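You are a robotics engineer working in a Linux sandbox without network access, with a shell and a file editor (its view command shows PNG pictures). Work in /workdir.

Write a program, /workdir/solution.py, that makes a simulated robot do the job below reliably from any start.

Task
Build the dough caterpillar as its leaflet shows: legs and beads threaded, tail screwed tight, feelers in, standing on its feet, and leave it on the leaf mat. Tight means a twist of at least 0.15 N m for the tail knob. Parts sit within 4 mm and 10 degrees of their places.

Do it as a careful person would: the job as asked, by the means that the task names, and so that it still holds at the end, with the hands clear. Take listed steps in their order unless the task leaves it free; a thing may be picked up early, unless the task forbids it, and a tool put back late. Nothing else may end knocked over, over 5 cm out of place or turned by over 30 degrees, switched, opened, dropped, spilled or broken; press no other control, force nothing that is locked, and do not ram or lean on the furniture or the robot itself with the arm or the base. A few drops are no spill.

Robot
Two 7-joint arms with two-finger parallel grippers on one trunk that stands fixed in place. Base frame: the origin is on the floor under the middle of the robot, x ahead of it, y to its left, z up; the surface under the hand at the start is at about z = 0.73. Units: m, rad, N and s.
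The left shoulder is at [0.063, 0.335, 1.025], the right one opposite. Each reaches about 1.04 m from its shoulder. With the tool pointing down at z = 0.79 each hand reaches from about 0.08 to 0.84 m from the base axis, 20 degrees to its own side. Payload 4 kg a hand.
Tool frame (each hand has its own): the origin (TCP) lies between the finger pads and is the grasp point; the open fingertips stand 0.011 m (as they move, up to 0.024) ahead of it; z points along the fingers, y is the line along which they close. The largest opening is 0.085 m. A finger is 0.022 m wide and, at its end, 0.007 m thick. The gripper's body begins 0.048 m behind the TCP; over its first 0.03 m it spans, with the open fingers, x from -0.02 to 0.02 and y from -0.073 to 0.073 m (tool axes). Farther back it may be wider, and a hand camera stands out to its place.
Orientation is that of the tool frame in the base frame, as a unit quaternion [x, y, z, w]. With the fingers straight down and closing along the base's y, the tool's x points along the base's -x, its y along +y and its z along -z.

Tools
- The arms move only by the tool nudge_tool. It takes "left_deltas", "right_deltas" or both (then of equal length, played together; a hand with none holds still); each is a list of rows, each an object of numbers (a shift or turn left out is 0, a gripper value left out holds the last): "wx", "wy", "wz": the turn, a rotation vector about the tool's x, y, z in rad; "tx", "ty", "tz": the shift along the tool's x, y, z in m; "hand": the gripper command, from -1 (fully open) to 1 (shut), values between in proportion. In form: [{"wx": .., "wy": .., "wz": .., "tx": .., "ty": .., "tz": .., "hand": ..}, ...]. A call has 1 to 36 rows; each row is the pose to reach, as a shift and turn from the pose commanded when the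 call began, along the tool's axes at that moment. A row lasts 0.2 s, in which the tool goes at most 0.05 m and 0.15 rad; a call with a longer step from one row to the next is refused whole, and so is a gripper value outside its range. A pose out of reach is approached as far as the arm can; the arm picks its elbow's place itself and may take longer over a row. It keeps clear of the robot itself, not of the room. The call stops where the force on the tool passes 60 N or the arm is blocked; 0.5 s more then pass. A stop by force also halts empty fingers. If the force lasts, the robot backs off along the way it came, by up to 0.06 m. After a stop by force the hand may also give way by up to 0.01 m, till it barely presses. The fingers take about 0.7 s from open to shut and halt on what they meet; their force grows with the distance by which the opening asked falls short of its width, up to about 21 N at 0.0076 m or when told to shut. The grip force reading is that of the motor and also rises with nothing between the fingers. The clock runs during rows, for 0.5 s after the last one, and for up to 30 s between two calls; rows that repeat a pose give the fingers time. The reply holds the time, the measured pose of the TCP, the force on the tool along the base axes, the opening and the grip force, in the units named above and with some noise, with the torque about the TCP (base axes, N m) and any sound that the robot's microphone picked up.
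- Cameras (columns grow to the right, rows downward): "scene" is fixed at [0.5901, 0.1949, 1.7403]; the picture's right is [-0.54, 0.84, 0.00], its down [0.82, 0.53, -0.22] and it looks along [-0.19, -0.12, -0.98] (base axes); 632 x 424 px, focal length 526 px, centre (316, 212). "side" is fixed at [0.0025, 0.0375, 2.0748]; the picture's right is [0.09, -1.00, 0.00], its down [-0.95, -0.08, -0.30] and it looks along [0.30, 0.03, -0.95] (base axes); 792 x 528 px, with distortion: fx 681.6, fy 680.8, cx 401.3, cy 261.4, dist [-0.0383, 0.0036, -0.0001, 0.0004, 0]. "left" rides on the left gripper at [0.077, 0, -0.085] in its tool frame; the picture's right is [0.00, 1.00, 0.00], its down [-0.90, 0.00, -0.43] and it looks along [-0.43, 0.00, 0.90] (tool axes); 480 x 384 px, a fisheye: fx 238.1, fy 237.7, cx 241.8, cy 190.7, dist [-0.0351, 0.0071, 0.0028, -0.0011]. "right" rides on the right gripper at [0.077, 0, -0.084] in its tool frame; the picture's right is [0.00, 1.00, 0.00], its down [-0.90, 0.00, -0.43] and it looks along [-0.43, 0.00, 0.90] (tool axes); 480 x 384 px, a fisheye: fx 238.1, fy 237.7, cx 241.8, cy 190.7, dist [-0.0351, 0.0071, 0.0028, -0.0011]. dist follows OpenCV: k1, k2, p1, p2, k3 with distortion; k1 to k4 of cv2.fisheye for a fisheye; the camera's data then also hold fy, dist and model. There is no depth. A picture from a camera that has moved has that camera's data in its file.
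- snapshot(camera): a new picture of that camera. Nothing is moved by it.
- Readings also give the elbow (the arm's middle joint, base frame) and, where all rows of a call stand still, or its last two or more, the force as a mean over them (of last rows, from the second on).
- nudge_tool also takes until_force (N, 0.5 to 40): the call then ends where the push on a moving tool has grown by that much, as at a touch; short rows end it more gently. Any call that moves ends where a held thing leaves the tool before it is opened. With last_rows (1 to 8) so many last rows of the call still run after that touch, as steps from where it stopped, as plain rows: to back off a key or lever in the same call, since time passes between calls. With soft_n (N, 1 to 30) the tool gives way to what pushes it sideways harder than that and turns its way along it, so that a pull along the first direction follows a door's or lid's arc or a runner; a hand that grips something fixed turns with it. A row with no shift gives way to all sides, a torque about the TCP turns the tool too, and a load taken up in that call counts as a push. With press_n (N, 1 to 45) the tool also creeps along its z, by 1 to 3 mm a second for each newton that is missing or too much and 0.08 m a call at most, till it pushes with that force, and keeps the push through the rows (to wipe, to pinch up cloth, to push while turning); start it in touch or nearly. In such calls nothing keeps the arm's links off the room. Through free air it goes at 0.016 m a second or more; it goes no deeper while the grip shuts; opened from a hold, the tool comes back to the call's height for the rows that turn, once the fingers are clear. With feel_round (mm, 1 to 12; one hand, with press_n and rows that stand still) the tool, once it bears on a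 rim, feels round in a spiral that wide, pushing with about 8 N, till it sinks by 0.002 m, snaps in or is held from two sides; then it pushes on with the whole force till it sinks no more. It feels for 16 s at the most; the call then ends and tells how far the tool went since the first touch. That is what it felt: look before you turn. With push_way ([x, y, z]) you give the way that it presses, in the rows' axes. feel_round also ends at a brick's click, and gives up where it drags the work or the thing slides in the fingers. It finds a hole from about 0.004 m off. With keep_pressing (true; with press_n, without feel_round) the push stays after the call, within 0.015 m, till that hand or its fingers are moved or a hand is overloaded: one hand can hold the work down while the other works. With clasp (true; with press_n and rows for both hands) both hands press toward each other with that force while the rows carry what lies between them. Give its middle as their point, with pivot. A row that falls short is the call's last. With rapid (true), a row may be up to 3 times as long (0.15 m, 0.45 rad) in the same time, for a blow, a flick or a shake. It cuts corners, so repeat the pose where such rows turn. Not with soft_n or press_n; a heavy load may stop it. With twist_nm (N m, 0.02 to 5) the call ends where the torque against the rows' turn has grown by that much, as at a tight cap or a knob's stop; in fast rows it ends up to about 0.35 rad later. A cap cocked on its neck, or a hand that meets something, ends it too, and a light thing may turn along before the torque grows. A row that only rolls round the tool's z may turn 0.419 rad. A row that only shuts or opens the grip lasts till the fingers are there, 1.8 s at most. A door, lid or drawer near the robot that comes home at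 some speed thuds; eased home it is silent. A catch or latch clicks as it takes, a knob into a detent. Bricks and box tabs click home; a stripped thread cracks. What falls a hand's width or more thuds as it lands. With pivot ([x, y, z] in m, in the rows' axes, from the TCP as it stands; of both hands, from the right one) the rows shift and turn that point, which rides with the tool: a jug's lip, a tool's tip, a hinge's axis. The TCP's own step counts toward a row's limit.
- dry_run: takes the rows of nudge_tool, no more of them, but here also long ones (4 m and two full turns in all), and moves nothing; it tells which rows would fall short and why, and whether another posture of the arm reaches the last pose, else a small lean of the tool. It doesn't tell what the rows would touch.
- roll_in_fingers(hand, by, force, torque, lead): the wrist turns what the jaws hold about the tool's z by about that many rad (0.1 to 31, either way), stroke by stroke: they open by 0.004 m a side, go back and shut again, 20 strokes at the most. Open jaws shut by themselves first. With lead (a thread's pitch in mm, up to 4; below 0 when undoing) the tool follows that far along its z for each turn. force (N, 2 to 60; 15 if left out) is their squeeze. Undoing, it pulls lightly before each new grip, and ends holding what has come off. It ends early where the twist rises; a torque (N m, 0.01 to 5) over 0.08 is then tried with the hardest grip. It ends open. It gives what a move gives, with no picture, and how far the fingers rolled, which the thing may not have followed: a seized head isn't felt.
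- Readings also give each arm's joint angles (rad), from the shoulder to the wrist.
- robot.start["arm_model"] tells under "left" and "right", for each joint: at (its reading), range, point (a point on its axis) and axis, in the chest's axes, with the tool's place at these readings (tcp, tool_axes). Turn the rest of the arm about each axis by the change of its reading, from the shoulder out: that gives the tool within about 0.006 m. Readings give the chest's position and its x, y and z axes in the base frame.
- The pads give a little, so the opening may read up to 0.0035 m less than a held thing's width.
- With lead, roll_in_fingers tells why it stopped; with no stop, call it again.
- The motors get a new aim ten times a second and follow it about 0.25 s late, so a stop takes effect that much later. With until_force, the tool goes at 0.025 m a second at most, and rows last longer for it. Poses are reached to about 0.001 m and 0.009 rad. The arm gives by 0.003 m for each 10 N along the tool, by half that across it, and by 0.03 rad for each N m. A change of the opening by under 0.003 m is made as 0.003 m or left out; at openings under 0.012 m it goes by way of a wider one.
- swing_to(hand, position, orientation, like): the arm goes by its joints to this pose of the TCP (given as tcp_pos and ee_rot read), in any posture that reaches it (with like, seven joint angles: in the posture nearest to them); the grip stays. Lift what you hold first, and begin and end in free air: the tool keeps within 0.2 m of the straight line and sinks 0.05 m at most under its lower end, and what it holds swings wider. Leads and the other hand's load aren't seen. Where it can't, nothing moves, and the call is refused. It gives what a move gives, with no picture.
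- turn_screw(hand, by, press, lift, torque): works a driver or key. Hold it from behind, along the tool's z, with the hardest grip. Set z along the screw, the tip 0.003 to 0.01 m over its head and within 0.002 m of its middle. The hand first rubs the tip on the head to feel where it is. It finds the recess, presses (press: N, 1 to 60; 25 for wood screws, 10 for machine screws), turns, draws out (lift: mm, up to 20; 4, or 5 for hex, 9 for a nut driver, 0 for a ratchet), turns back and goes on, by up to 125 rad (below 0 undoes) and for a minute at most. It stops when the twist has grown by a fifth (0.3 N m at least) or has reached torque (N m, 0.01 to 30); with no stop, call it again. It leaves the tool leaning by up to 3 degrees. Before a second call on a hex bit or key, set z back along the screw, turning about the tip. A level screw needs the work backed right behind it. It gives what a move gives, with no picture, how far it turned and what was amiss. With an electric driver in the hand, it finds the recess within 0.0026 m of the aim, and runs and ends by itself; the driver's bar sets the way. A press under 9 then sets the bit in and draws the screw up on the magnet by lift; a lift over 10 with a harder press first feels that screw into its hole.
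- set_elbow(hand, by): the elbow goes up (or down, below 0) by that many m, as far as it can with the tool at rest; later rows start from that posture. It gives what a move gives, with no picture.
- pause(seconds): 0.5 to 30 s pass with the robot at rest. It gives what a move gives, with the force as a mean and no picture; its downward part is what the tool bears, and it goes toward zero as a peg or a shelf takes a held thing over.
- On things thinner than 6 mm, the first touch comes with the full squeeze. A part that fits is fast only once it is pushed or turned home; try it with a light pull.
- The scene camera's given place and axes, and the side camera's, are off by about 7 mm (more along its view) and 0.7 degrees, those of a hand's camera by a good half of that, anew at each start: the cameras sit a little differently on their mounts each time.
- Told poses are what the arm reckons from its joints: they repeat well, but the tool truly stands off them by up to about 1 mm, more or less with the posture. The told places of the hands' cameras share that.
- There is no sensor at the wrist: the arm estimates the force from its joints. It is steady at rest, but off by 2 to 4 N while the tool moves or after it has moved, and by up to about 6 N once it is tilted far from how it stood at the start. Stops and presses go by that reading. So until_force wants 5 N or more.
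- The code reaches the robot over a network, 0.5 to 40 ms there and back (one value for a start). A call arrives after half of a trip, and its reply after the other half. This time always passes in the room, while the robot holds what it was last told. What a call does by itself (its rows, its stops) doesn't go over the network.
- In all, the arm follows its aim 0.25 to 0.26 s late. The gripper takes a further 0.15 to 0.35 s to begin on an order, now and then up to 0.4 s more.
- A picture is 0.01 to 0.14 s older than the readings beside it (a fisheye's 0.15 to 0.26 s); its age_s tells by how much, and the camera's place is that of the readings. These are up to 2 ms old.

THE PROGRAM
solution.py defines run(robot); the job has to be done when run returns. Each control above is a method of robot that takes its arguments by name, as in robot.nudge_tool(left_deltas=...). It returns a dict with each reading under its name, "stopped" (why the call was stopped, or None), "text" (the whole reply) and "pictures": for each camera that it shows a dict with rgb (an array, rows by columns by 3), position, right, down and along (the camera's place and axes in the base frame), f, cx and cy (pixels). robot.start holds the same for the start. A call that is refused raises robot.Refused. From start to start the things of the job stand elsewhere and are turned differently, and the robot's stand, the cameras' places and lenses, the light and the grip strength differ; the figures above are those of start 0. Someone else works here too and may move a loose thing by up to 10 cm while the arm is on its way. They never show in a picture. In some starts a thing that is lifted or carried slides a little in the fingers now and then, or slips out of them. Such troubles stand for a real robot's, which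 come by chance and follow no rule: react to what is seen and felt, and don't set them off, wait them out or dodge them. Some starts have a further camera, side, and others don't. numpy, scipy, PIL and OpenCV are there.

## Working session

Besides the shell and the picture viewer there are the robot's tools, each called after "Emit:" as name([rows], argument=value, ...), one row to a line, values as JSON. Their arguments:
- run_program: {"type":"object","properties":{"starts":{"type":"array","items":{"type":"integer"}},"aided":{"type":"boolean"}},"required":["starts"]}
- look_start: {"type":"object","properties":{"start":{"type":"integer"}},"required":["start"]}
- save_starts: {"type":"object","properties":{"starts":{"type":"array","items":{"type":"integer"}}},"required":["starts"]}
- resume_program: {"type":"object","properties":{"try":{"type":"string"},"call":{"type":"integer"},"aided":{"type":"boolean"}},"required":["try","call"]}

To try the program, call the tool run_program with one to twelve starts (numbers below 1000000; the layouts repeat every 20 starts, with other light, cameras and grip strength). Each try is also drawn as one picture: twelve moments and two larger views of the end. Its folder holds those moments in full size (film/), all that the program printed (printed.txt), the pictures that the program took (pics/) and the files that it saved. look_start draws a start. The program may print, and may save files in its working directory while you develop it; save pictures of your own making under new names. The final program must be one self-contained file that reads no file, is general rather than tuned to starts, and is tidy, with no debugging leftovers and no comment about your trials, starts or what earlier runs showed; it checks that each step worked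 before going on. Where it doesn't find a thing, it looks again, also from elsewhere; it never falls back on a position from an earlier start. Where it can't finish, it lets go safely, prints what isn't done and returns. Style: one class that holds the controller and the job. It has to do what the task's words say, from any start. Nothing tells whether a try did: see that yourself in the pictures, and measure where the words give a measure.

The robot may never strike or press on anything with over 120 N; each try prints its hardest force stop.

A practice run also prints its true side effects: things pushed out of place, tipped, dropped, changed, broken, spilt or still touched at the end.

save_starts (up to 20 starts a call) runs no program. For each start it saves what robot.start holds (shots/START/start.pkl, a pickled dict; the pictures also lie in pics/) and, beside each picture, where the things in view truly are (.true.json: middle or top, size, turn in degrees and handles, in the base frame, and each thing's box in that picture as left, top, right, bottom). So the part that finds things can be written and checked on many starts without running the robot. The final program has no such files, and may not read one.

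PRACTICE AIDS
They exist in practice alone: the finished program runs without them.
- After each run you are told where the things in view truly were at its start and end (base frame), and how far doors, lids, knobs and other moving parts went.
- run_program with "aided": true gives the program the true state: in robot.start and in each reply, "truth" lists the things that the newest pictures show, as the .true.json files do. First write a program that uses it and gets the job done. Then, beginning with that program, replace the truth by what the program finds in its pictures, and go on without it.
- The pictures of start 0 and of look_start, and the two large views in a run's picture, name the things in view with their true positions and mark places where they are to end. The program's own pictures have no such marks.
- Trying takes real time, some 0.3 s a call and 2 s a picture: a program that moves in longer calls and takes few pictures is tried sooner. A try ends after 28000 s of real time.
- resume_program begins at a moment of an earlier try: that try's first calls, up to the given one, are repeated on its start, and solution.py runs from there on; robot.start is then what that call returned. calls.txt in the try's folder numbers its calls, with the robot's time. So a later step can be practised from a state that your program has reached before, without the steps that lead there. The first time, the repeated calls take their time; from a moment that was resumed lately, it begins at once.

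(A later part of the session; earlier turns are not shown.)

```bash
        k={'leg piece':'leg','tail knob':'knob','feeler':'feeler'}.get(t['name']) or (colour(s,t) or '?' if t['name']=='dough bead' else None)
        if k: items.append([k,true_pose(t),np.array(t['centre'])])
    for it in items:
        if it[0]=='?':
            n={k:sum(i[0]==k for i in items) for k in('blue','orange','red')}
            it[0]=[k for k,m in(('orange',2),('blue',2),('red',1)) if n[k]<m][0]
    job.find_obstacles=lambda v:[obstacle(*c[:2],(0,TABLE+PARTS[k].standing+PARTS[k].lying),PARTS[k].radius) for k,p,c in items]
    out=[]; t0=time.time()
    for i in range(8):
        b.count=i
        class Stop(Exception): pass
        def fetch(kind,poses,grips,ends,depth):
            b.p=b.plan(PARTS[kind],poses,grips,ends,depth); raise Stop
        b.fetch=fetch; b.search=lambda n,f:[p for k,p,c in items if k==ORDER[i]]
        try: b.thread()
        except Stop: pass
        p=b.p; items[:]=[it for it in items if apart(it[1],p.pose)>1e-4]
        out.append(f"{p.hand[0]}{'/' if p.grip[2,2]>-.95 else '|'}{'H' if p.route[0][2,3]>1 else ' '}{p.cost:4.1f}")
    print(s,'  '.join(out),round(time.time()-t0))
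EOF
(python3 /tmp/t6.py 0 -0.045 0.06 > /tmp/o1 &  python3 /tmp/t6.py -90 -0.045 0.06 > /tmp/o2; wait); cat /tmp/o1 /tmp/o2
```

```text
0 r/H 6.9  l/  1.7  r/  1.6  r|  6.9  r/  1.6  r/  1.5  l|H 4.2  l|  0.9 15
1 r/  3.0  l/  1.6  r/  1.6  l/H 3.8  r/  1.5  r/  1.6  r|  1.9  l|  1.0 15
2 r/  2.4  l/  1.6  r/  1.6  r|  5.2  r/  1.6  r/  1.5  l|H 4.1  l|  0.9 15
3 r/H 7.1  r/  1.7  r/  1.6  l|  4.8  r/  1.6  l/  1.6  r|  1.6  l|  0.9 15
4 r/  6.5  l/  1.6  r/  1.7  l|  5.0  r/  1.9  r/  1.5  r|  1.4  l|  0.9 15
5 r/  2.0  l/  1.6  r/  1.7  l/H 4.7  r/  1.6  r/  1.5  r|  1.6  l|  0.9 15
6 r/  2.0  l/  1.7  r/  1.7  r|  5.7  r/  1.6  r/  1.6  l|H 4.3  l|  0.9 15
7 r/  2.0  l/  1.7  r/  1.6  r|  4.9  r/  1.6  r/  1.5  l|  1.6  l|  0.9 15
8 r/  2.0  l/  1.6  l/  1.7  l/H 4.0  r/  1.6  r/  1.5  r|  1.2  r|  1.1 16
9 r/  4.9  l/  1.6  r/  1.7  r|  5.1  r/  1.5  r/  1.5  l|  2.1  l|  0.9 16
10 r/  2.0  l/  1.6  r/  1.7  r|  5.6  r/  1.6  r/  1.5  l|H 4.3  l|  0.9 16
11 r/  2.7  l/  1.6  r/  1.7  r|  5.1  r/  1.5  r/  1.5  l|  2.2  l|  0.9 15
12 l/H 5.2  l/  1.6  l/  1.6  r/  1.9  r/  1.5  r/  1.5  r|  2.8  r|  1.1 15
13 r/  2.0  l/  1.6  r/  1.6  l/  2.3  r/  1.5  r/  1.5  l|H 3.9  l|  0.9 15
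14 r/  2.2  l/  1.6  l/  1.7  l/H 2.9  r/  1.5  r/  1.6  r|  2.1  r|  1.1 15
15 l/H 5.0  l/  1.7  r/  1.6  r/  1.9  r/  1.6  r/  1.5  r|  1.5  l|  0.9 14
16 r/  2.0  l/  1.6  r/  1.7  l|  5.2  r/  1.6  r/  1.5  r|  2.5  l|  0.9 14
17 r/  2.0  l/  1.7  r/  1.7  l/H 3.5  r/  1.6  r/  1.6  r|  1.8  l|  0.9 15
18 r/  2.0  r/  1.6  r/  1.7  l/H 5.1  r/  1.6  l/  1.6  r|  3.3  l|  0.9 14
19 r/  1.9  l/  1.6  r/  1.6  l|  5.1  r/  1.6  r/  1.5  r|  4.6  l|  0.9 15
0 l|  9.0  l/  1.7  r/  1.6  l|  4.9  r/  1.6  r/  1.5  r|  3.3  l|  0.9 15
1 r|  9.0  l/  1.6  r/  1.6  l|  4.8  r/  1.5  r/  1.6  r|  2.0  l|  1.0 15
2 l|  9.0  l/  1.6  r/  1.6  r|  4.9  r/  1.6  r/  1.5  r|  1.6  l|  0.9 15
3 r|  9.0  r/  1.7  r/  1.6  l|  4.9  r/  1.6  l/  1.6  r|  1.7  l|  0.9 15
4 l|  9.1  l/  1.6  r/  1.7  r|  4.9  r/  1.9  r/  1.5  r|  1.5  l|  0.9 15
5 l/  5.4  l/  1.6  r/  1.7  r|  5.3  r/  1.6  r/  1.5  r|  2.0  l|  0.9 15
6 r|  9.2  l/  1.7  r/  1.7  l|  5.2  r/  1.6  r/  1.6  r|  2.2  l|  0.9 15
7 r|  9.0  l/  1.7  r/  1.6  r|  5.0  r/  1.6  r/  1.5  l|  1.7  l|  0.9 15
8 l|  9.1  l/  1.6  l/  1.7  l|  4.9  r/  1.6  r/  1.5  r|  1.3  r|  1.1 15
9 r|  9.1  l/  1.6  r/  1.7  r|  5.2  r/  1.5  r/  1.5  l|  2.1  l|  0.9 16
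10 r|  9.0  l/  1.6  r/  1.7  l|  5.1  r/  1.6  r/  1.5  r|  2.0  l|  0.9 15
11 r|  9.0  l/  1.6  r/  1.7  r|  5.2  r/  1.5  r/  1.5  l|  2.1  l|  0.9 16
12 l/  1.8  l/  1.6  l/  1.6  r|  5.7  r/  1.5  r/  1.5  r|  2.9  r|  1.1 15
13 l|  8.9  l/  1.6  r/  1.6  l|  4.9  r/  1.5  r/  1.5  r|  1.3  l|  0.9 15
14 l|  9.1  l/  1.6  l/  1.7  l|  5.2  r/  1.5  r/  1.6  r|  2.2  r|  1.1 14
15 r|  9.0  l/  1.7  r/  1.6  l|  4.9  r/  1.6  r/  1.5  r|  1.6  l|  0.9 14
16 l|  9.0  l/  1.6  r/  1.7  l|  5.3  r/  1.6  r/  1.5  r|  2.6  l|  0.9 15
17 l/  5.0  l/  1.7  r/  1.7  r|  4.9  r/  1.6  r/  1.6  r|  1.9  l|  0.9 15
18 l/  4.8  r/  1.6  r/  1.7  l|  5.2  r/  1.6  l/  1.6  r|  3.4  l|  0.9 14
19 r|  9.1  l/  1.6  r/  1.6  l|  5.0  r/  1.6  r/  1.5  r|  4.7  l|  0.9 14
```

```bash
cd /workdir && ls src dev runs && wc -l src/*.py && cat src/a_geometry.py src/b_shapes.py
```

```text
dev:
ba.py
base.py
base2.py
base3.py
cam.py
d1.py
ex1.py
ex10.py
ex11.py
ex12.py
ex13.py
ex14.py
ex15.py
ex2.py
ex3.py
ex4.py
ex5.py
ex6.py
ex7.py
ex8.py
ex9.py
gripfit.py
k2.py
kin.py
lib.py
mk.py
mont.py
ortho.py
snaps.py
st0.py
t_k2.py

runs:
002_start0
003_start0
004_start0
005_start0
006_start0
007_start0
008_start0
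009_start0
010_start0
011_start0
012_start0
013_start0
014_start0
015_start0
016_start0
017_start0
018_start0
019_start1
019_start2
019_start3
019_start4

src:
a_geometry.py
b_shapes.py
c_seeing.py
d_finding.py
e_arms.py
f_control.py
g_job.py
  113 src/a_geometry.py
  127 src/b_shapes.py
  199 src/c_seeing.py
  128 src/d_finding.py
   90 src/e_arms.py
  346 src/f_control.py
  115 src/g_job.py
 1118 total
"""Builds the dough caterpillar of the leaflet and leaves it standing on the leaf mat.

The head is stood on the mat with its rod up, the legs and beads are threaded from above, and
the tail knob is screwed on while the other hand holds the head. The caterpillar is then tipped
onto its feet and gets its feelers. Everything is found with the two hand cameras, by fitting
the outlines of the parts to the edges in the pictures.
"""
from itertools import product
from types import SimpleNamespace as Record

import cv2
import numpy as np
from numpy.linalg import inv, norm
from scipy.spatial.transform import Rotation

MM = 0.001
DEG = np.pi / 180
UP = np.array([0.0, 0.0, 1.0])
HANDS = ("left", "right")
TABLE = 0.73
MAT_TOP = TABLE + 2 * MM
TURNS = np.arange(0, 360, 30) * DEG


# ------------------------------------------------------------------ poses, as 4 x 4 matrices

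def frame(position=(0, 0, 0), turn=(0, 0, 0)):
    """The pose with that position and rotation vector; stacks of them give stacks."""
    position, turn = np.broadcast_arrays(np.asarray(position, float), np.asarray(turn, float))
    pose = np.zeros(turn.shape[:-1] + (4, 4))
    matrices = Rotation.from_rotvec(turn.reshape(-1, 3).copy()).as_matrix()
    pose[..., :3, :3] = matrices.reshape(turn.shape + (3,))
    pose[..., :3, 3] = position
    pose[..., 3, 3] = 1
    return pose


def origin(pose):
    return pose[..., :3, 3]


def turn_of(pose):
    turns = Rotation.from_matrix(pose[..., :3, :3].reshape(-1, 3, 3)).as_rotvec()
    return turns.reshape(pose.shape[:-2] + (3,))


def apply(pose, points):
    return points @ np.swapaxes(pose[..., :3, :3], -1, -2) + pose[..., None, :3, 3]


def moved(pose, shift):
    return frame(shift) @ pose


def placed(pose, position):
    return moved(pose, position - origin(pose))


def at_height(pose, z):
    return moved(pose, np.multiply.outer(z - pose[..., 2, 3], UP))


def upright(position, yaw=0.0):
    return frame(position, np.multiply.outer(yaw, UP))


def aim(position, heading, lean=0.0):
    """A tool pose, fingers down, that leans them toward the heading and its camera away."""
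    return upright(position, heading) @ frame(turn=(0, np.pi - lean, 0))


def on_its_side(position, heading):
    """The pose of a lying part: z toward the heading, x down."""
    return upright(position, heading) @ frame(turn=(0, np.pi / 2, 0))


def heading_of(pose):
    """The heading of a pose made by aim; for an upright or lying part, the one it was made with."""
    return np.arctan2(-pose[..., 0, 1], pose[..., 1, 1])


def stands(pose):
    return pose[2, 2] > 0.7


def toward(heading):
    return np.array([np.cos(heading), np.sin(heading), 0.0])


def wrap(angle):
    return (angle + np.pi) % (2 * np.pi) - np.pi


def unit(vectors):
    return vectors / np.maximum(norm(vectors, axis=-1, keepdims=True), 1e-12)


def apart(one, other):
    """The level distance between two poses."""
    return norm((origin(one) - origin(other))[..., :2], axis=-1)


def between(start, end, swing, share):
    """The pose a share of the way along a straight move that swings so far about the vertical."""
    rest = turn_of(inv(start) @ upright((0, 0, 0), -swing) @ end)
    pose = upright((0, 0, 0), swing * share) @ start @ frame(turn=rest * share)
    return placed(pose, origin(start) + (origin(end) - origin(start)) * share)


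def difference(one, other):
    """How far two poses are apart, and by what angle."""
    step = inv(one) @ other
    return norm(origin(step)), norm(turn_of(step))


# ------------------------------------------------------------------ the parts

# A shape is a list of convex pieces. Each has a mix of red, green and blue that reads higher
# inside its outline than outside. A piece that is `facing` somewhere is a hole in a surface.
MIX = {"blue": (-1, 0, 1), "orange": (1, 0, -1), "red": (1, -1, 0), "purple": (0, -3, 2.4),
       "pale": (0, 0, 2), "cream": (1, -2, 1), "wood": (2, 0, -2), "dark": (-0.4, -0.5, -0.3),
       "dark blue": (0, -0.5, -1), "dark orange": (-1, -0.3, 0), "dark red": (-1.2, 0, 0)}
# Hue in degrees, saturation and brightness, each from and to, with the table taken for white.
COLOURS = {"blue": (180, 230, 0.45, 1, 0.2, 2), "orange": (18, 55, 0.6, 1, 0.4, 2),
           "red": (-25, 12, 0.52, 1, 0.25, 2), "purple": (240, 300, 0.28, 1, 0.2, 2),
           "brown": (-25, 32, 0.1, 0.6, 0.17, 0.72), "green": (80, 160, 0.09, 1, 0.3, 2),
           "wood": (10, 50, 0.2, 0.6, 0.45, 1.1)}


def piece(points, colour=None, facing=None):
    mix = None if colour is None else np.array(MIX[colour], float)
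    return Record(points=np.asarray(points, float) * MM, mix=mix, facing=facing)


def lathe(profile, sides=36):
    angles = np.arange(sides) * 2 * np.pi / sides
    return np.array([(r * np.cos(a), r * np.sin(a), z) for r, z in profile for a in angles])


def ball(radius, half_length, centre=0.0):
    angles = np.linspace(-1, 1, 13) * np.arcsin(half_length / radius)
    return lathe(zip(radius * np.cos(angles), centre + radius * np.sin(angles)))


def box(xs, ys, zs):
    return np.array([(x, y, z) for x in xs for y in ys for z in zs], float)


def plate(corners, side=1):
    return np.array([(x, side * y, z) for x, y in corners for z in (-5, 5)], float)


def posed(shape, pose):
    return [Record(points=apply(pose, each.points), mix=each.mix,
                   facing=None if each.facing is None else pose[:3, :3] @ each.facing)
            for each in shape]


def bead(colour):
    bores = [piece(lathe([(7, 18 * end)]), f"dark {colour}", end * UP) for end in (1, -1)]
    return [piece(ball(22, 18), colour)] + bores


def feeler(length):
    return [piece(ball(7.5, 7.5), "red"),
            piece(lathe([(3, 0), (3, 2.5 - length), (2, -length)], 16), "wood")]


def rod(start, colour="wood"):
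    """The rod, from so many mm above the head's middle up to its tip."""
    shaft = [piece(box((-4.5, 4.5), (-4.5, 4.5), (start, 224)), colour)] if start < 224 else []
    return shaft + [piece(lathe([(3.6, max(start, 224)), (3.6, 243), (2.8, 244)], 16), colour)]


# Each part's z runs along the rod, toward the tail, and its x toward the feet.
HUB = [(-14, 8.5), (-8.8, 14), (4.9, 14), (14, 4)]
SHANK = [(4.9, 14), (25.3, 21.8), (34, 21.8), (34, 11.5), (14, 4), (4.9, 4)]
TOE = [(25.3, 21.8), (27.2, 29), (31.5, 29), (34, 26), (34, 21.8)]
LEG = ([piece(np.r_[plate(HUB), plate(HUB, -1)], "dark")]
       + [piece(plate(corners, side), "dark") for corners in (SHANK, TOE) for side in (1, -1)]
       + [piece(box((-4.8, 4.8), (-4.8, 4.8), [5 * end]), "dark", end * UP) for end in (1, -1)])
KNOB = [piece(lathe([(15, -17), (16, -3.5), (14, 3), (10, 8), (6.7, 13), (1.5, 16)]), "purple")]
STICK = 51.5 * MM                      # from the middle of a feeler's ball to its foot
FEELER = feeler(51.5)
HEAD_BACK, ROD_TIP = 21 * MM, 244 * MM  # along the rod, from the middle of the head
HOLES = np.array([(-24.2, 12, -2), (-24.2, -12, -2)]) * MM
HOLE_DEPTH = 17 * MM
HEAD = [piece(ball(27, 21), "cream")] + [
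    piece([hole + (side * 0.496 * y, y, z) for y, z, _ in lathe([(3.4, 0)], 16)], "dark",
          unit(hole)) for hole, side in zip(HOLES / MM, (1, -1))]
BLOCK = [piece(box((-21, 69), (-20, 20), (-56.5, -34.5)), "wood")]   # about one of its feelers
# The open gripper as its own camera sees it: pad, finger, knuckle, links and palm, in tool axes.
GRIPPER = [piece(np.multiply(corners, (1, side, 1)), "dark") for side in (1, -1) for corners in (
    [(11.4, 48.5, -1.6), (11.3, 48.6, 6.2), (9.9, 41.6, 8.1), (-10.1, 42.3, 9.3), (-9.5, 41.8, -27)],
    [(7.7, 55.2, -25.1), (7.5, 55.3, -1.9), (7.4, 53.4, 3.1)],
    [(11.8, 56.3, -36), (12.9, 54.5, -32.9), (12.6, 52.5, -30.1)],
    [(8.1, 67.3, -35.3), (7.3, 60.9, -32.4)],
    [(12.6, 69.6, -66.7), (12.4, 73.1, -41.3), (12.4, 72.5, -38.7), (12.6, 70.2, -36.5),
     (13.1, 65.7, -35.9), (11.4, 62.3, -37.6)],
    [(-10.6, 61, -41.5), (-11, 58.2, -65.4)],
    [(17.9, 29.3, -67.7), (17.5, 40, -55.4), (17.5, 31.3, -47.7), (18.1, 20.7, -60)],
    [(8.8, 23.6, -56.4), (9, 20.1, -53.1), (8.9, 16.2, -51.2)],
    [(11.1, 16.3, -49.7), (11, 7.8, -49.7), (10.8, 3.8, -50.7)])]



def kind_of_part(shape, colour, symmetries, **measures):
    """A kind of part; its symmetries are the turns after which it is the same.

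    Its measures, in mm: the radius; the height of its middle when standing and lying; the least
    and greatest width of its patch of colour; the opening with which the fingers come, the
    squeeze that they are told to shut to, and the least that they read with it gripped.
    """
    return Record(shape=shape, colour=colour, symmetries=symmetries, round=len(symmetries) > 1,
                  **{name: np.multiply(value, MM) for name, value in measures.items()})


SPINS = upright((0, 0, 0), TURNS)
PARTS = {
    "leg": kind_of_part(LEG, "brown", SPINS[:1], radius=32, standing=5, lying=5,
                        patch=(25, 65), opening=48, squeeze=0, gripped=25),
    "knob": kind_of_part(KNOB, "purple", SPINS, radius=17, standing=17, lying=16,
                         patch=(24, 50), opening=55, squeeze=0, gripped=28),
    "feeler": kind_of_part(FEELER, "red", SPINS, radius=9, standing=56.5, lying=7.5,
                           patch=(9, 23), opening=35, squeeze=0, gripped=11),
    **{colour: kind_of_part(bead(colour), colour, np.r_[SPINS, SPINS @ frame(turn=(np.pi, 0, 0))],
                            radius=23, standing=18, lying=22,
                            patch=(32, 68), opening=64, squeeze=38, gripped=38.6)
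       for colour in ("blue", "orange", "red")}}
ORDER = ("leg", "blue", "orange", "leg", "red", "blue", "leg", "orange", "knob")
LENGTHS = np.array([2 * PARTS[kind].standing for kind in ORDER])
TOPS = HEAD_BACK + np.r_[0, np.cumsum(LENGTHS)]    # where so many parts end, from the head's middle
PLACES = frame(np.outer(TOPS[:-1] + LENGTHS / 2, UP))
STANDING, LYING = MAT_TOP + HEAD_BACK, MAT_TOP + 34 * MM   # the height of the head's middle


def body_shape(count):
    """The head and its rod with so many parts on it."""
    return HEAD + rod(21) + [each for kind, place in zip(ORDER[:count], PLACES)
                             for each in posed(PARTS[kind].shape, place)]
```

```bash
cd /workdir && cat src/c_seeing.py src/d_finding.py
```

```text
# ------------------------------------------------------------------ pictures

def make_view(picture, tool, opening, mount=None):
    """A hand camera's picture, white-balanced on its bright parts, with the camera's pose.

    mount is the camera's pose in the tool's frame, and the told one where it is left out.
    """
    rgb = picture["rgb"].astype(np.float32)
    brightness = rgb.sum(axis=2)
    low, high = np.percentile(brightness, (60, 90))
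    white = np.median(rgb[(brightness >= low) & (brightness <= high)], axis=0)
    axes = np.column_stack([picture[axis] for axis in ("right", "down", "along")])
    told = frame(picture["position"], Rotation.from_matrix(axes).as_rotvec())
    return Record(rgb=cv2.GaussianBlur(rgb / np.maximum(white, 1), (0, 0), 0.6), tool=tool,
                  pose=told if mount is None else tool @ mount, dist=np.array(picture["dist"]),
                  focal=np.array([picture["f"], picture["fy"]]),
                  centre=np.array([picture["cx"], picture["cy"]]),
                  blanks=posed(fingers(opening), tool))


def fingers(opening):
    """Blank pieces for what the hand hides in its own picture."""
    half = opening / 2 / MM
    tip = 24 - 13 * (half / 42.5) ** 3
    blocks = [box((-11, 11), (half, half + 8), (tip - 38, tip)),
              box((-8, 8), (half, half + 14), (tip - 45, tip - 6)),
              np.r_[box((-14, 19), (half + 1, half + 30), [tip - 42]),
                    box((-19, 19), (0, 62), [-80]), box([-19], (0, 40), [-48])]]
    return [piece(block * (1, side, 1)) for block in blocks for side in (1, -1)]


def hiding(view, shape):
    """The view with whatever a posed shape covers left out."""
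    blanks = [piece(each.points / MM) for each in shape if each.facing is None]
    return Record(**{**vars(view), "blanks": view.blanks + blanks})


def from_tool(view):
    """The view in the frame of the tool that took it."""
    back = inv(view.tool)
    return Record(**{**vars(view), "pose": back @ view.pose, "blanks": posed(view.blanks, back)})


def stretch(view, angle):
    return np.polyval(np.r_[view.dist[::-1], 1], angle ** 2)


def project(view, points):
    local = (points - origin(view.pose)) @ view.pose[:3, :3]
    angle = np.arctan2(norm(local[..., :2], axis=-1), local[..., 2])[..., None]
    return unit(local[..., :2]) * angle * stretch(view, angle) * view.focal + view.centre


def sight(view, pixels):
    """The directions, in the base frame, in which those pixels look."""
    offset = (pixels - view.centre) / view.focal
    angle = radius = norm(offset, axis=-1, keepdims=True)
    for _ in range(6):
        angle = radius / stretch(view, angle)
    return np.concatenate([unit(offset) * np.sin(angle), np.cos(angle)], -1) @ view.pose[:3, :3].T


def in_picture(view, pixels, margin=6):
    size = np.array(view.rgb.shape[1::-1])
    return (((pixels > margin) & (pixels < size - margin)).all(axis=-1)
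            & (norm(pixels - view.centre, axis=-1) < 0.53 * size[0] - margin))


def sample(view, pixels):
    pixels = pixels.astype(np.float32)
    return cv2.remap(view.rgb, pixels[..., 0], pixels[..., 1], cv2.INTER_LINEAR)


def coloured(rgb, colour):
    hue, saturation, value = np.moveaxis(cv2.cvtColor(rgb, cv2.COLOR_RGB2HSV), -1, 0)
    first, last, pale, full, dark, bright = COLOURS[colour]
    return (((hue - first) % 360 < last - first) & (saturation > pale) & (saturation <= full)
            & (value > dark) & (value < bright))


def patches(view, colour, z):
    """The patches of a colour, each as the points where its pixels meet the level z."""
    mask = cv2.morphologyEx(coloured(view.rgb, colour).astype(np.uint8), cv2.MORPH_OPEN,
                            np.ones((3, 3), np.uint8))
    for blank in view.blanks:
        cv2.fillConvexPoly(mask, cv2.convexHull(project(view, blank.points).astype(np.int32)), 0)
    count, labels = cv2.connectedComponents(mask)
    eye, found = origin(view.pose), []
    for label in range(1, count):
        pixels = np.argwhere(labels == label)[:, ::-1]
        rays = sight(view, pixels)
        if len(pixels) >= 15 and rays[:, 2].max() < -0.15:
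            ranges = (z - eye[2]) / rays[:, 2]
            points = eye + rays * ranges[:, None]
            width = 2 * np.sqrt((ranges ** 2).sum() / view.focal.prod() / np.pi)
            found.append(Record(points=points, middle=points.mean(axis=0), width=width))
    return found


def outline(view, shape, spacing=2.5):
    """Points along the outline of a posed shape: in space, in the picture, normal and mix."""
    eye = origin(view.pose)
    shape = [each for each in shape if each.facing is None
             or each.facing @ unit(eye - each.points.mean(axis=0)) > 0.35]
    ahead = unit(sum(unit(each.points.mean(axis=0) - eye) for each in shape if each.mix is not None))
    across = unit(np.cross(ahead, view.pose[:3, 1]))
    axes = np.column_stack([across, np.cross(ahead, across), ahead])
    hulls, rims = [], []
    for each in shape:
        local = (each.points - eye) @ axes
        flat = local[:, :2] / np.maximum(local[:, 2:], 0.1 * norm(local, axis=1, keepdims=True))
        order = cv2.convexHull(flat.astype(np.float32), returnPoints=False)[:, 0]
        order = np.r_[order, order[0]]
        outward = unit(np.diff(flat[order], axis=0)[:, ::-1] * (1, -1))
        if each.facing is None:
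            hulls.append((each, outward, (outward * flat[order[1:]]).sum(axis=1)))
        if each.mix is not None:
            rims.append((each, each.points[order], outward))
    found = []
    for each, corners, outward in rims:
        angles = norm(np.diff(unit(corners - eye), axis=0), axis=1)
        lengths = np.r_[0, np.cumsum(angles)] * view.focal[0]
        marks = np.arange(spacing / 2, lengths[-1], spacing)
        side = np.searchsorted(lengths, marks) - 1
        share = (marks - lengths[side]) / np.diff(lengths)[side]
        ranges = norm(corners - eye, axis=1)
        share = share * ranges[side] / (share * ranges[side] + (1 - share) * ranges[side + 1])
        points = corners[side] + (corners[side + 1] - corners[side]) * share[:, None]
        local = (points - eye) @ axes
        beyond = local[:, :2] / local[:, 2:] + outward[side] * 1.5 / view.focal[0]
        pixels = project(view, points)
        keep = in_picture(view, pixels)
        for other, normals, limits in hulls:
            if other is not each and (each.facing is None or other.mix is None):
                keep &= (beyond @ normals.T > limits).any(axis=1)
        along = unit(project(view, points + unit(np.diff(corners, axis=0))[side] * 1e-5) - pixels)
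        found.append(np.c_[points, pixels, along[:, ::-1] * (1, -1),
                           np.tile(each.mix, (len(points), 1))][keep])
    return np.split(np.concatenate(found), (3, 5, 7), axis=1)


def edges(view, pixels, normals, mixes, reach):
    """How far along each normal the picture's edge lies, and how much that finding counts."""
    steps = np.arange(-reach - 1.5, reach + 1.6, 0.5)
    colours = sample(view, pixels[:, None] + normals[:, None] * steps[:, None])
    profile = (colours * mixes[:, None]).sum(axis=2)
    fall, steps = profile[:, :-4] - profile[:, 4:], steps[2:-2]
    left, middle, right = fall[:, :-2], fall[:, 1:-1], fall[:, 2:]
    peaks = np.where((middle >= left) & (middle >= right), middle, 0)
    best = np.argmax(peaks / (1 + (steps[1:-1] / reach) ** 2), axis=1)
    left, middle, right, peak = (row[np.arange(len(best)), best]
                                 for row in (left, middle, right, peaks))
    offsets = steps[1:-1][best] + 0.25 * (right - left) / np.maximum(2 * middle - left - right, 1e-6)
    return np.where(peak > 0, offsets, 0), np.clip((peak - 0.04) / 0.08, 0, 1)


def fit(views, shape, guess, slack, reaches=(8, 5, 3, 2, 2), axes=np.eye(3)):
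    """The pose near a guess at which a shape's outline lies on the edges in the pictures.

    slack is the uncertainty of the guess along and about the axes, in mm and degrees. Returns
    the pose and the share of the outline that the pictures bear out.
    """
    scale = np.r_[np.multiply(slack, np.repeat((MM, DEG), 3)), 0.4]
    change, pose, score = np.zeros(7), guess, 0.0
    for reach in reaches:
        slopes, gaps, weights = [], [], []
        for view in views:
            points, pixels, normals, mixes = outline(view, posed(shape, pose) + view.blanks)
            if len(points):
                offsets, counts = edges(view, pixels, normals, mixes, reach)
                pull = ((project(view, points + axes.T[:, None] * 1e-5) - pixels) * normals).sum(2)
                twist = np.cross((points - origin(pose)) @ axes, pull.T)
                slopes.append(np.c_[pull.T / 1e-5, twist / 1e-5, np.ones(len(points))] * scale)
                gaps.append(offsets - change[6] * scale[6])
                weights.append(counts)
        if sum(map(len, gaps)) < 12:
            return guess, 0.0
        slopes, gaps, weights = (np.concatenate(rows) for rows in (slopes, gaps, weights))
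        step = np.zeros(7)
        for tolerance in (reach, reach / 2, reach / 4, reach / 4):
            trust = weights / (1 + ((gaps - slopes @ step) / tolerance) ** 2) ** 2
            step = np.linalg.solve(slopes.T * trust @ slopes + np.eye(7),
                                   slopes.T * trust @ gaps - change)
        change += step
        score = np.mean(weights * np.exp(-(gaps - slopes @ step) ** 2))
        shift, turn = (change * scale)[:6].reshape(2, 3) @ axes.T
        pose = placed(frame(turn=turn) @ guess, origin(guess) + shift)
    return pose, score


def cover(view, shape, colour):
    """The share of a posed shape's outline that has the colour just inside it."""
    solid = [each for each in shape if each.facing is None]
    _, pixels, normals, _ = outline(view, solid + view.blanks)
    if len(pixels) < 6:
        return 0.0
    return coloured(sample(view, (pixels - 2 * normals)[None]), colour).mean()


# ------------------------------------------------------------------ finding things

def clearest(fits):
    return max(fits, key=lambda found: found[1], default=(None, 0.0))


def find_mount(view):
    """The camera's pose in the tool's frame, from the open gripper's outline, and the score."""
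    view = from_tool(view)
    view.blanks = []
    seen, score = clearest(
        fit([view], posed(GRIPPER, inv(view.pose)), view.pose @ frame((0, 0, depth * MM)),
            (3, 3, 6, 0.4, 0.4, 0.4), (16, 12, 8, 5, 3, 2, 2, 2), view.pose[:3, :3])
        for depth in (-8, -4, 0, 4, 8))
    return view.pose @ inv(seen) @ view.pose, score


def find_mat(views):
    """The middle of the mat, with y along its length and x away from the robot."""
    greens = [patch.points[:, :2] for view in views for patch in patches(view, "green", MAT_TOP)
              if patch.width > 0.1]
    if not greens:
        return []
    middle, sides, angle = cv2.minAreaRect(np.concatenate(greens).astype(np.float32))
    yaw = (angle + 90 * (sides[0] > sides[1]) + 90) % 180 - 90
    whole = np.allclose(sorted(sides), (0.2, 0.4), atol=0.03)
    return [upright((*middle, MAT_TOP), yaw * DEG)] if whole else []


def find_column(views, count):
    """Where the colours of the standing rod, with so many parts on it, line up best."""
    bands = [(PARTS[kind].colour, place[2, 3]) for kind, place in zip(ORDER[:count], PLACES)]
    bands += [("wood", height) for height in np.arange(TOPS[count] + 10 * MM, ROD_TIP, 20 * MM)]
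    grid = np.stack(np.meshgrid(np.arange(0.25, 0.8, 3 * MM), np.arange(-0.4, 0.45, 3 * MM),
                                STANDING), axis=-1)[:, :, 0]
    votes = sum(coloured(sample(view, project(view, grid + height * UP)), colour).astype(float)
                for colour, height in bands for view in views)
    return grid.reshape(-1, 3)[np.argmax(cv2.blur(votes, (3, 3)))]


def body_guesses(views, count):
    """Poses that the head may have with so many parts on its rod, standing or lying."""
    yield from upright(find_column(views, count), TURNS if count else TURNS[:1])
    for view in views if count == len(ORDER) else ():
        for tail in sized_patches(view, PARTS["knob"], LYING):
            for middle in sized_patches(view, PARTS["red"], LYING):
                along = unit(tail.middle - middle.middle)
                yield on_its_side(tail.middle - PLACES[-1, 2, 3] * along,
                                  np.arctan2(along[1], along[0]))


def find_body(views, count, expected):
    """The head's pose, with so many parts on its rod: where it is expected, or else anywhere."""
    shape, slack = body_shape(count), (6, 6, 0.5, 0.1, 0.1, 6 if count else 0.1)
    for guesses in (expected, body_guesses(views, count)):
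        pose, score = clearest(fit(views, shape, guess, slack) for guess in guesses)
        if score > 0.55:
            return [pose]
    return []


def is_there(views, part, pose):
    """Whether all views show that part at that pose."""
    pose, score = fit(views, part.shape, pose, (1, 1, 2, 1, 1, 2), (3, 2))
    shape = posed(part.shape, pose)
    return score > 0.4 and all(cover(view, shape, part.colour) > 0.5 for view in views)


def sized_patches(view, part, z):
    return [patch for patch in patches(view, part.colour, z)
            if part.patch[0] < patch.width < part.patch[1]]


def part_guesses(view, kind):
    """For each patch that may be such a part: the shapes and poses that it may have."""
    part = PARTS[kind]
    for high, low in zip(patches(view, part.colour, TABLE + part.standing),
                         patches(view, part.colour, TABLE + part.lying)):
        steep = unit(origin(view.pose) - high.middle)[2] > 0.5
        if not (steep and part.patch[0] < low.width and high.width < part.patch[1]):
            continue
        if kind == "leg":
            yield [(LEG, upright(high.middle - 10 * MM * toward(turn), turn)) for turn in TURNS]
        elif kind == "feeler":
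            yield ([(FEELER + BLOCK, upright(high.middle, turn)) for turn in TURNS]
                   + [(FEELER, on_its_side(low.middle, turn) @ frame(turn=(0, -5 * DEG, 0)))
                      for turn in np.arange(0, 360, 15) * DEG])
        else:
            yield ([(part.shape, upright(high.middle))]
                   + [(part.shape, on_its_side(low.middle, turn)) for turn in TURNS])


def find_parts(views, kind):
    """The poses of the loose parts of a kind that the views show."""
    found, slack = [], (8, 8, 0.5, 0.1, 0.1, 15)
    for view in views:
        for options in part_guesses(view, kind):
            fits = [fit([view], shape, guess, slack, (8, 5, 3, 2)) for shape, guess in options]
            # A lying part has fewer marks to match, so it has to fit by far the better.
            pose, score = clearest((pose, score * (1 if stands(pose) else 0.87))
                                   for pose, score in fits)
            if score > 0.65:
                found.append((pose, score / norm(origin(pose) - origin(view.pose))))
    poses = []
    for pose, _ in sorted(found, key=lambda each: -each[1]):
        if all(apart(pose, other) > PARTS[kind].radius for other in poses):
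            poses.append(pose)
    return poses


def obstacle(xs, ys, zs, radius=0.0, weight=1.0):
    """An upright box, given by ranges or single values, that is widened by the radius."""
    return Record(low=np.array([np.min(each) for each in (xs, ys, zs)]),
                  high=np.array([np.max(each) for each in (xs, ys, zs)]),
                  radius=radius, weight=weight)


def find_obstacles(views):
    """Cylinders round all that may be a loose part."""
    found = []
    for view, part in product(views, PARTS.values()):
        for patch in sized_patches(view, part, TABLE + part.standing):
            if all(norm(patch.middle[:2] - other.low[:2]) > 10 * MM for other in found):
                top = TABLE + part.standing + part.lying
                found.append(obstacle(*patch.middle[:2], (0, top), part.radius))
    return found
```

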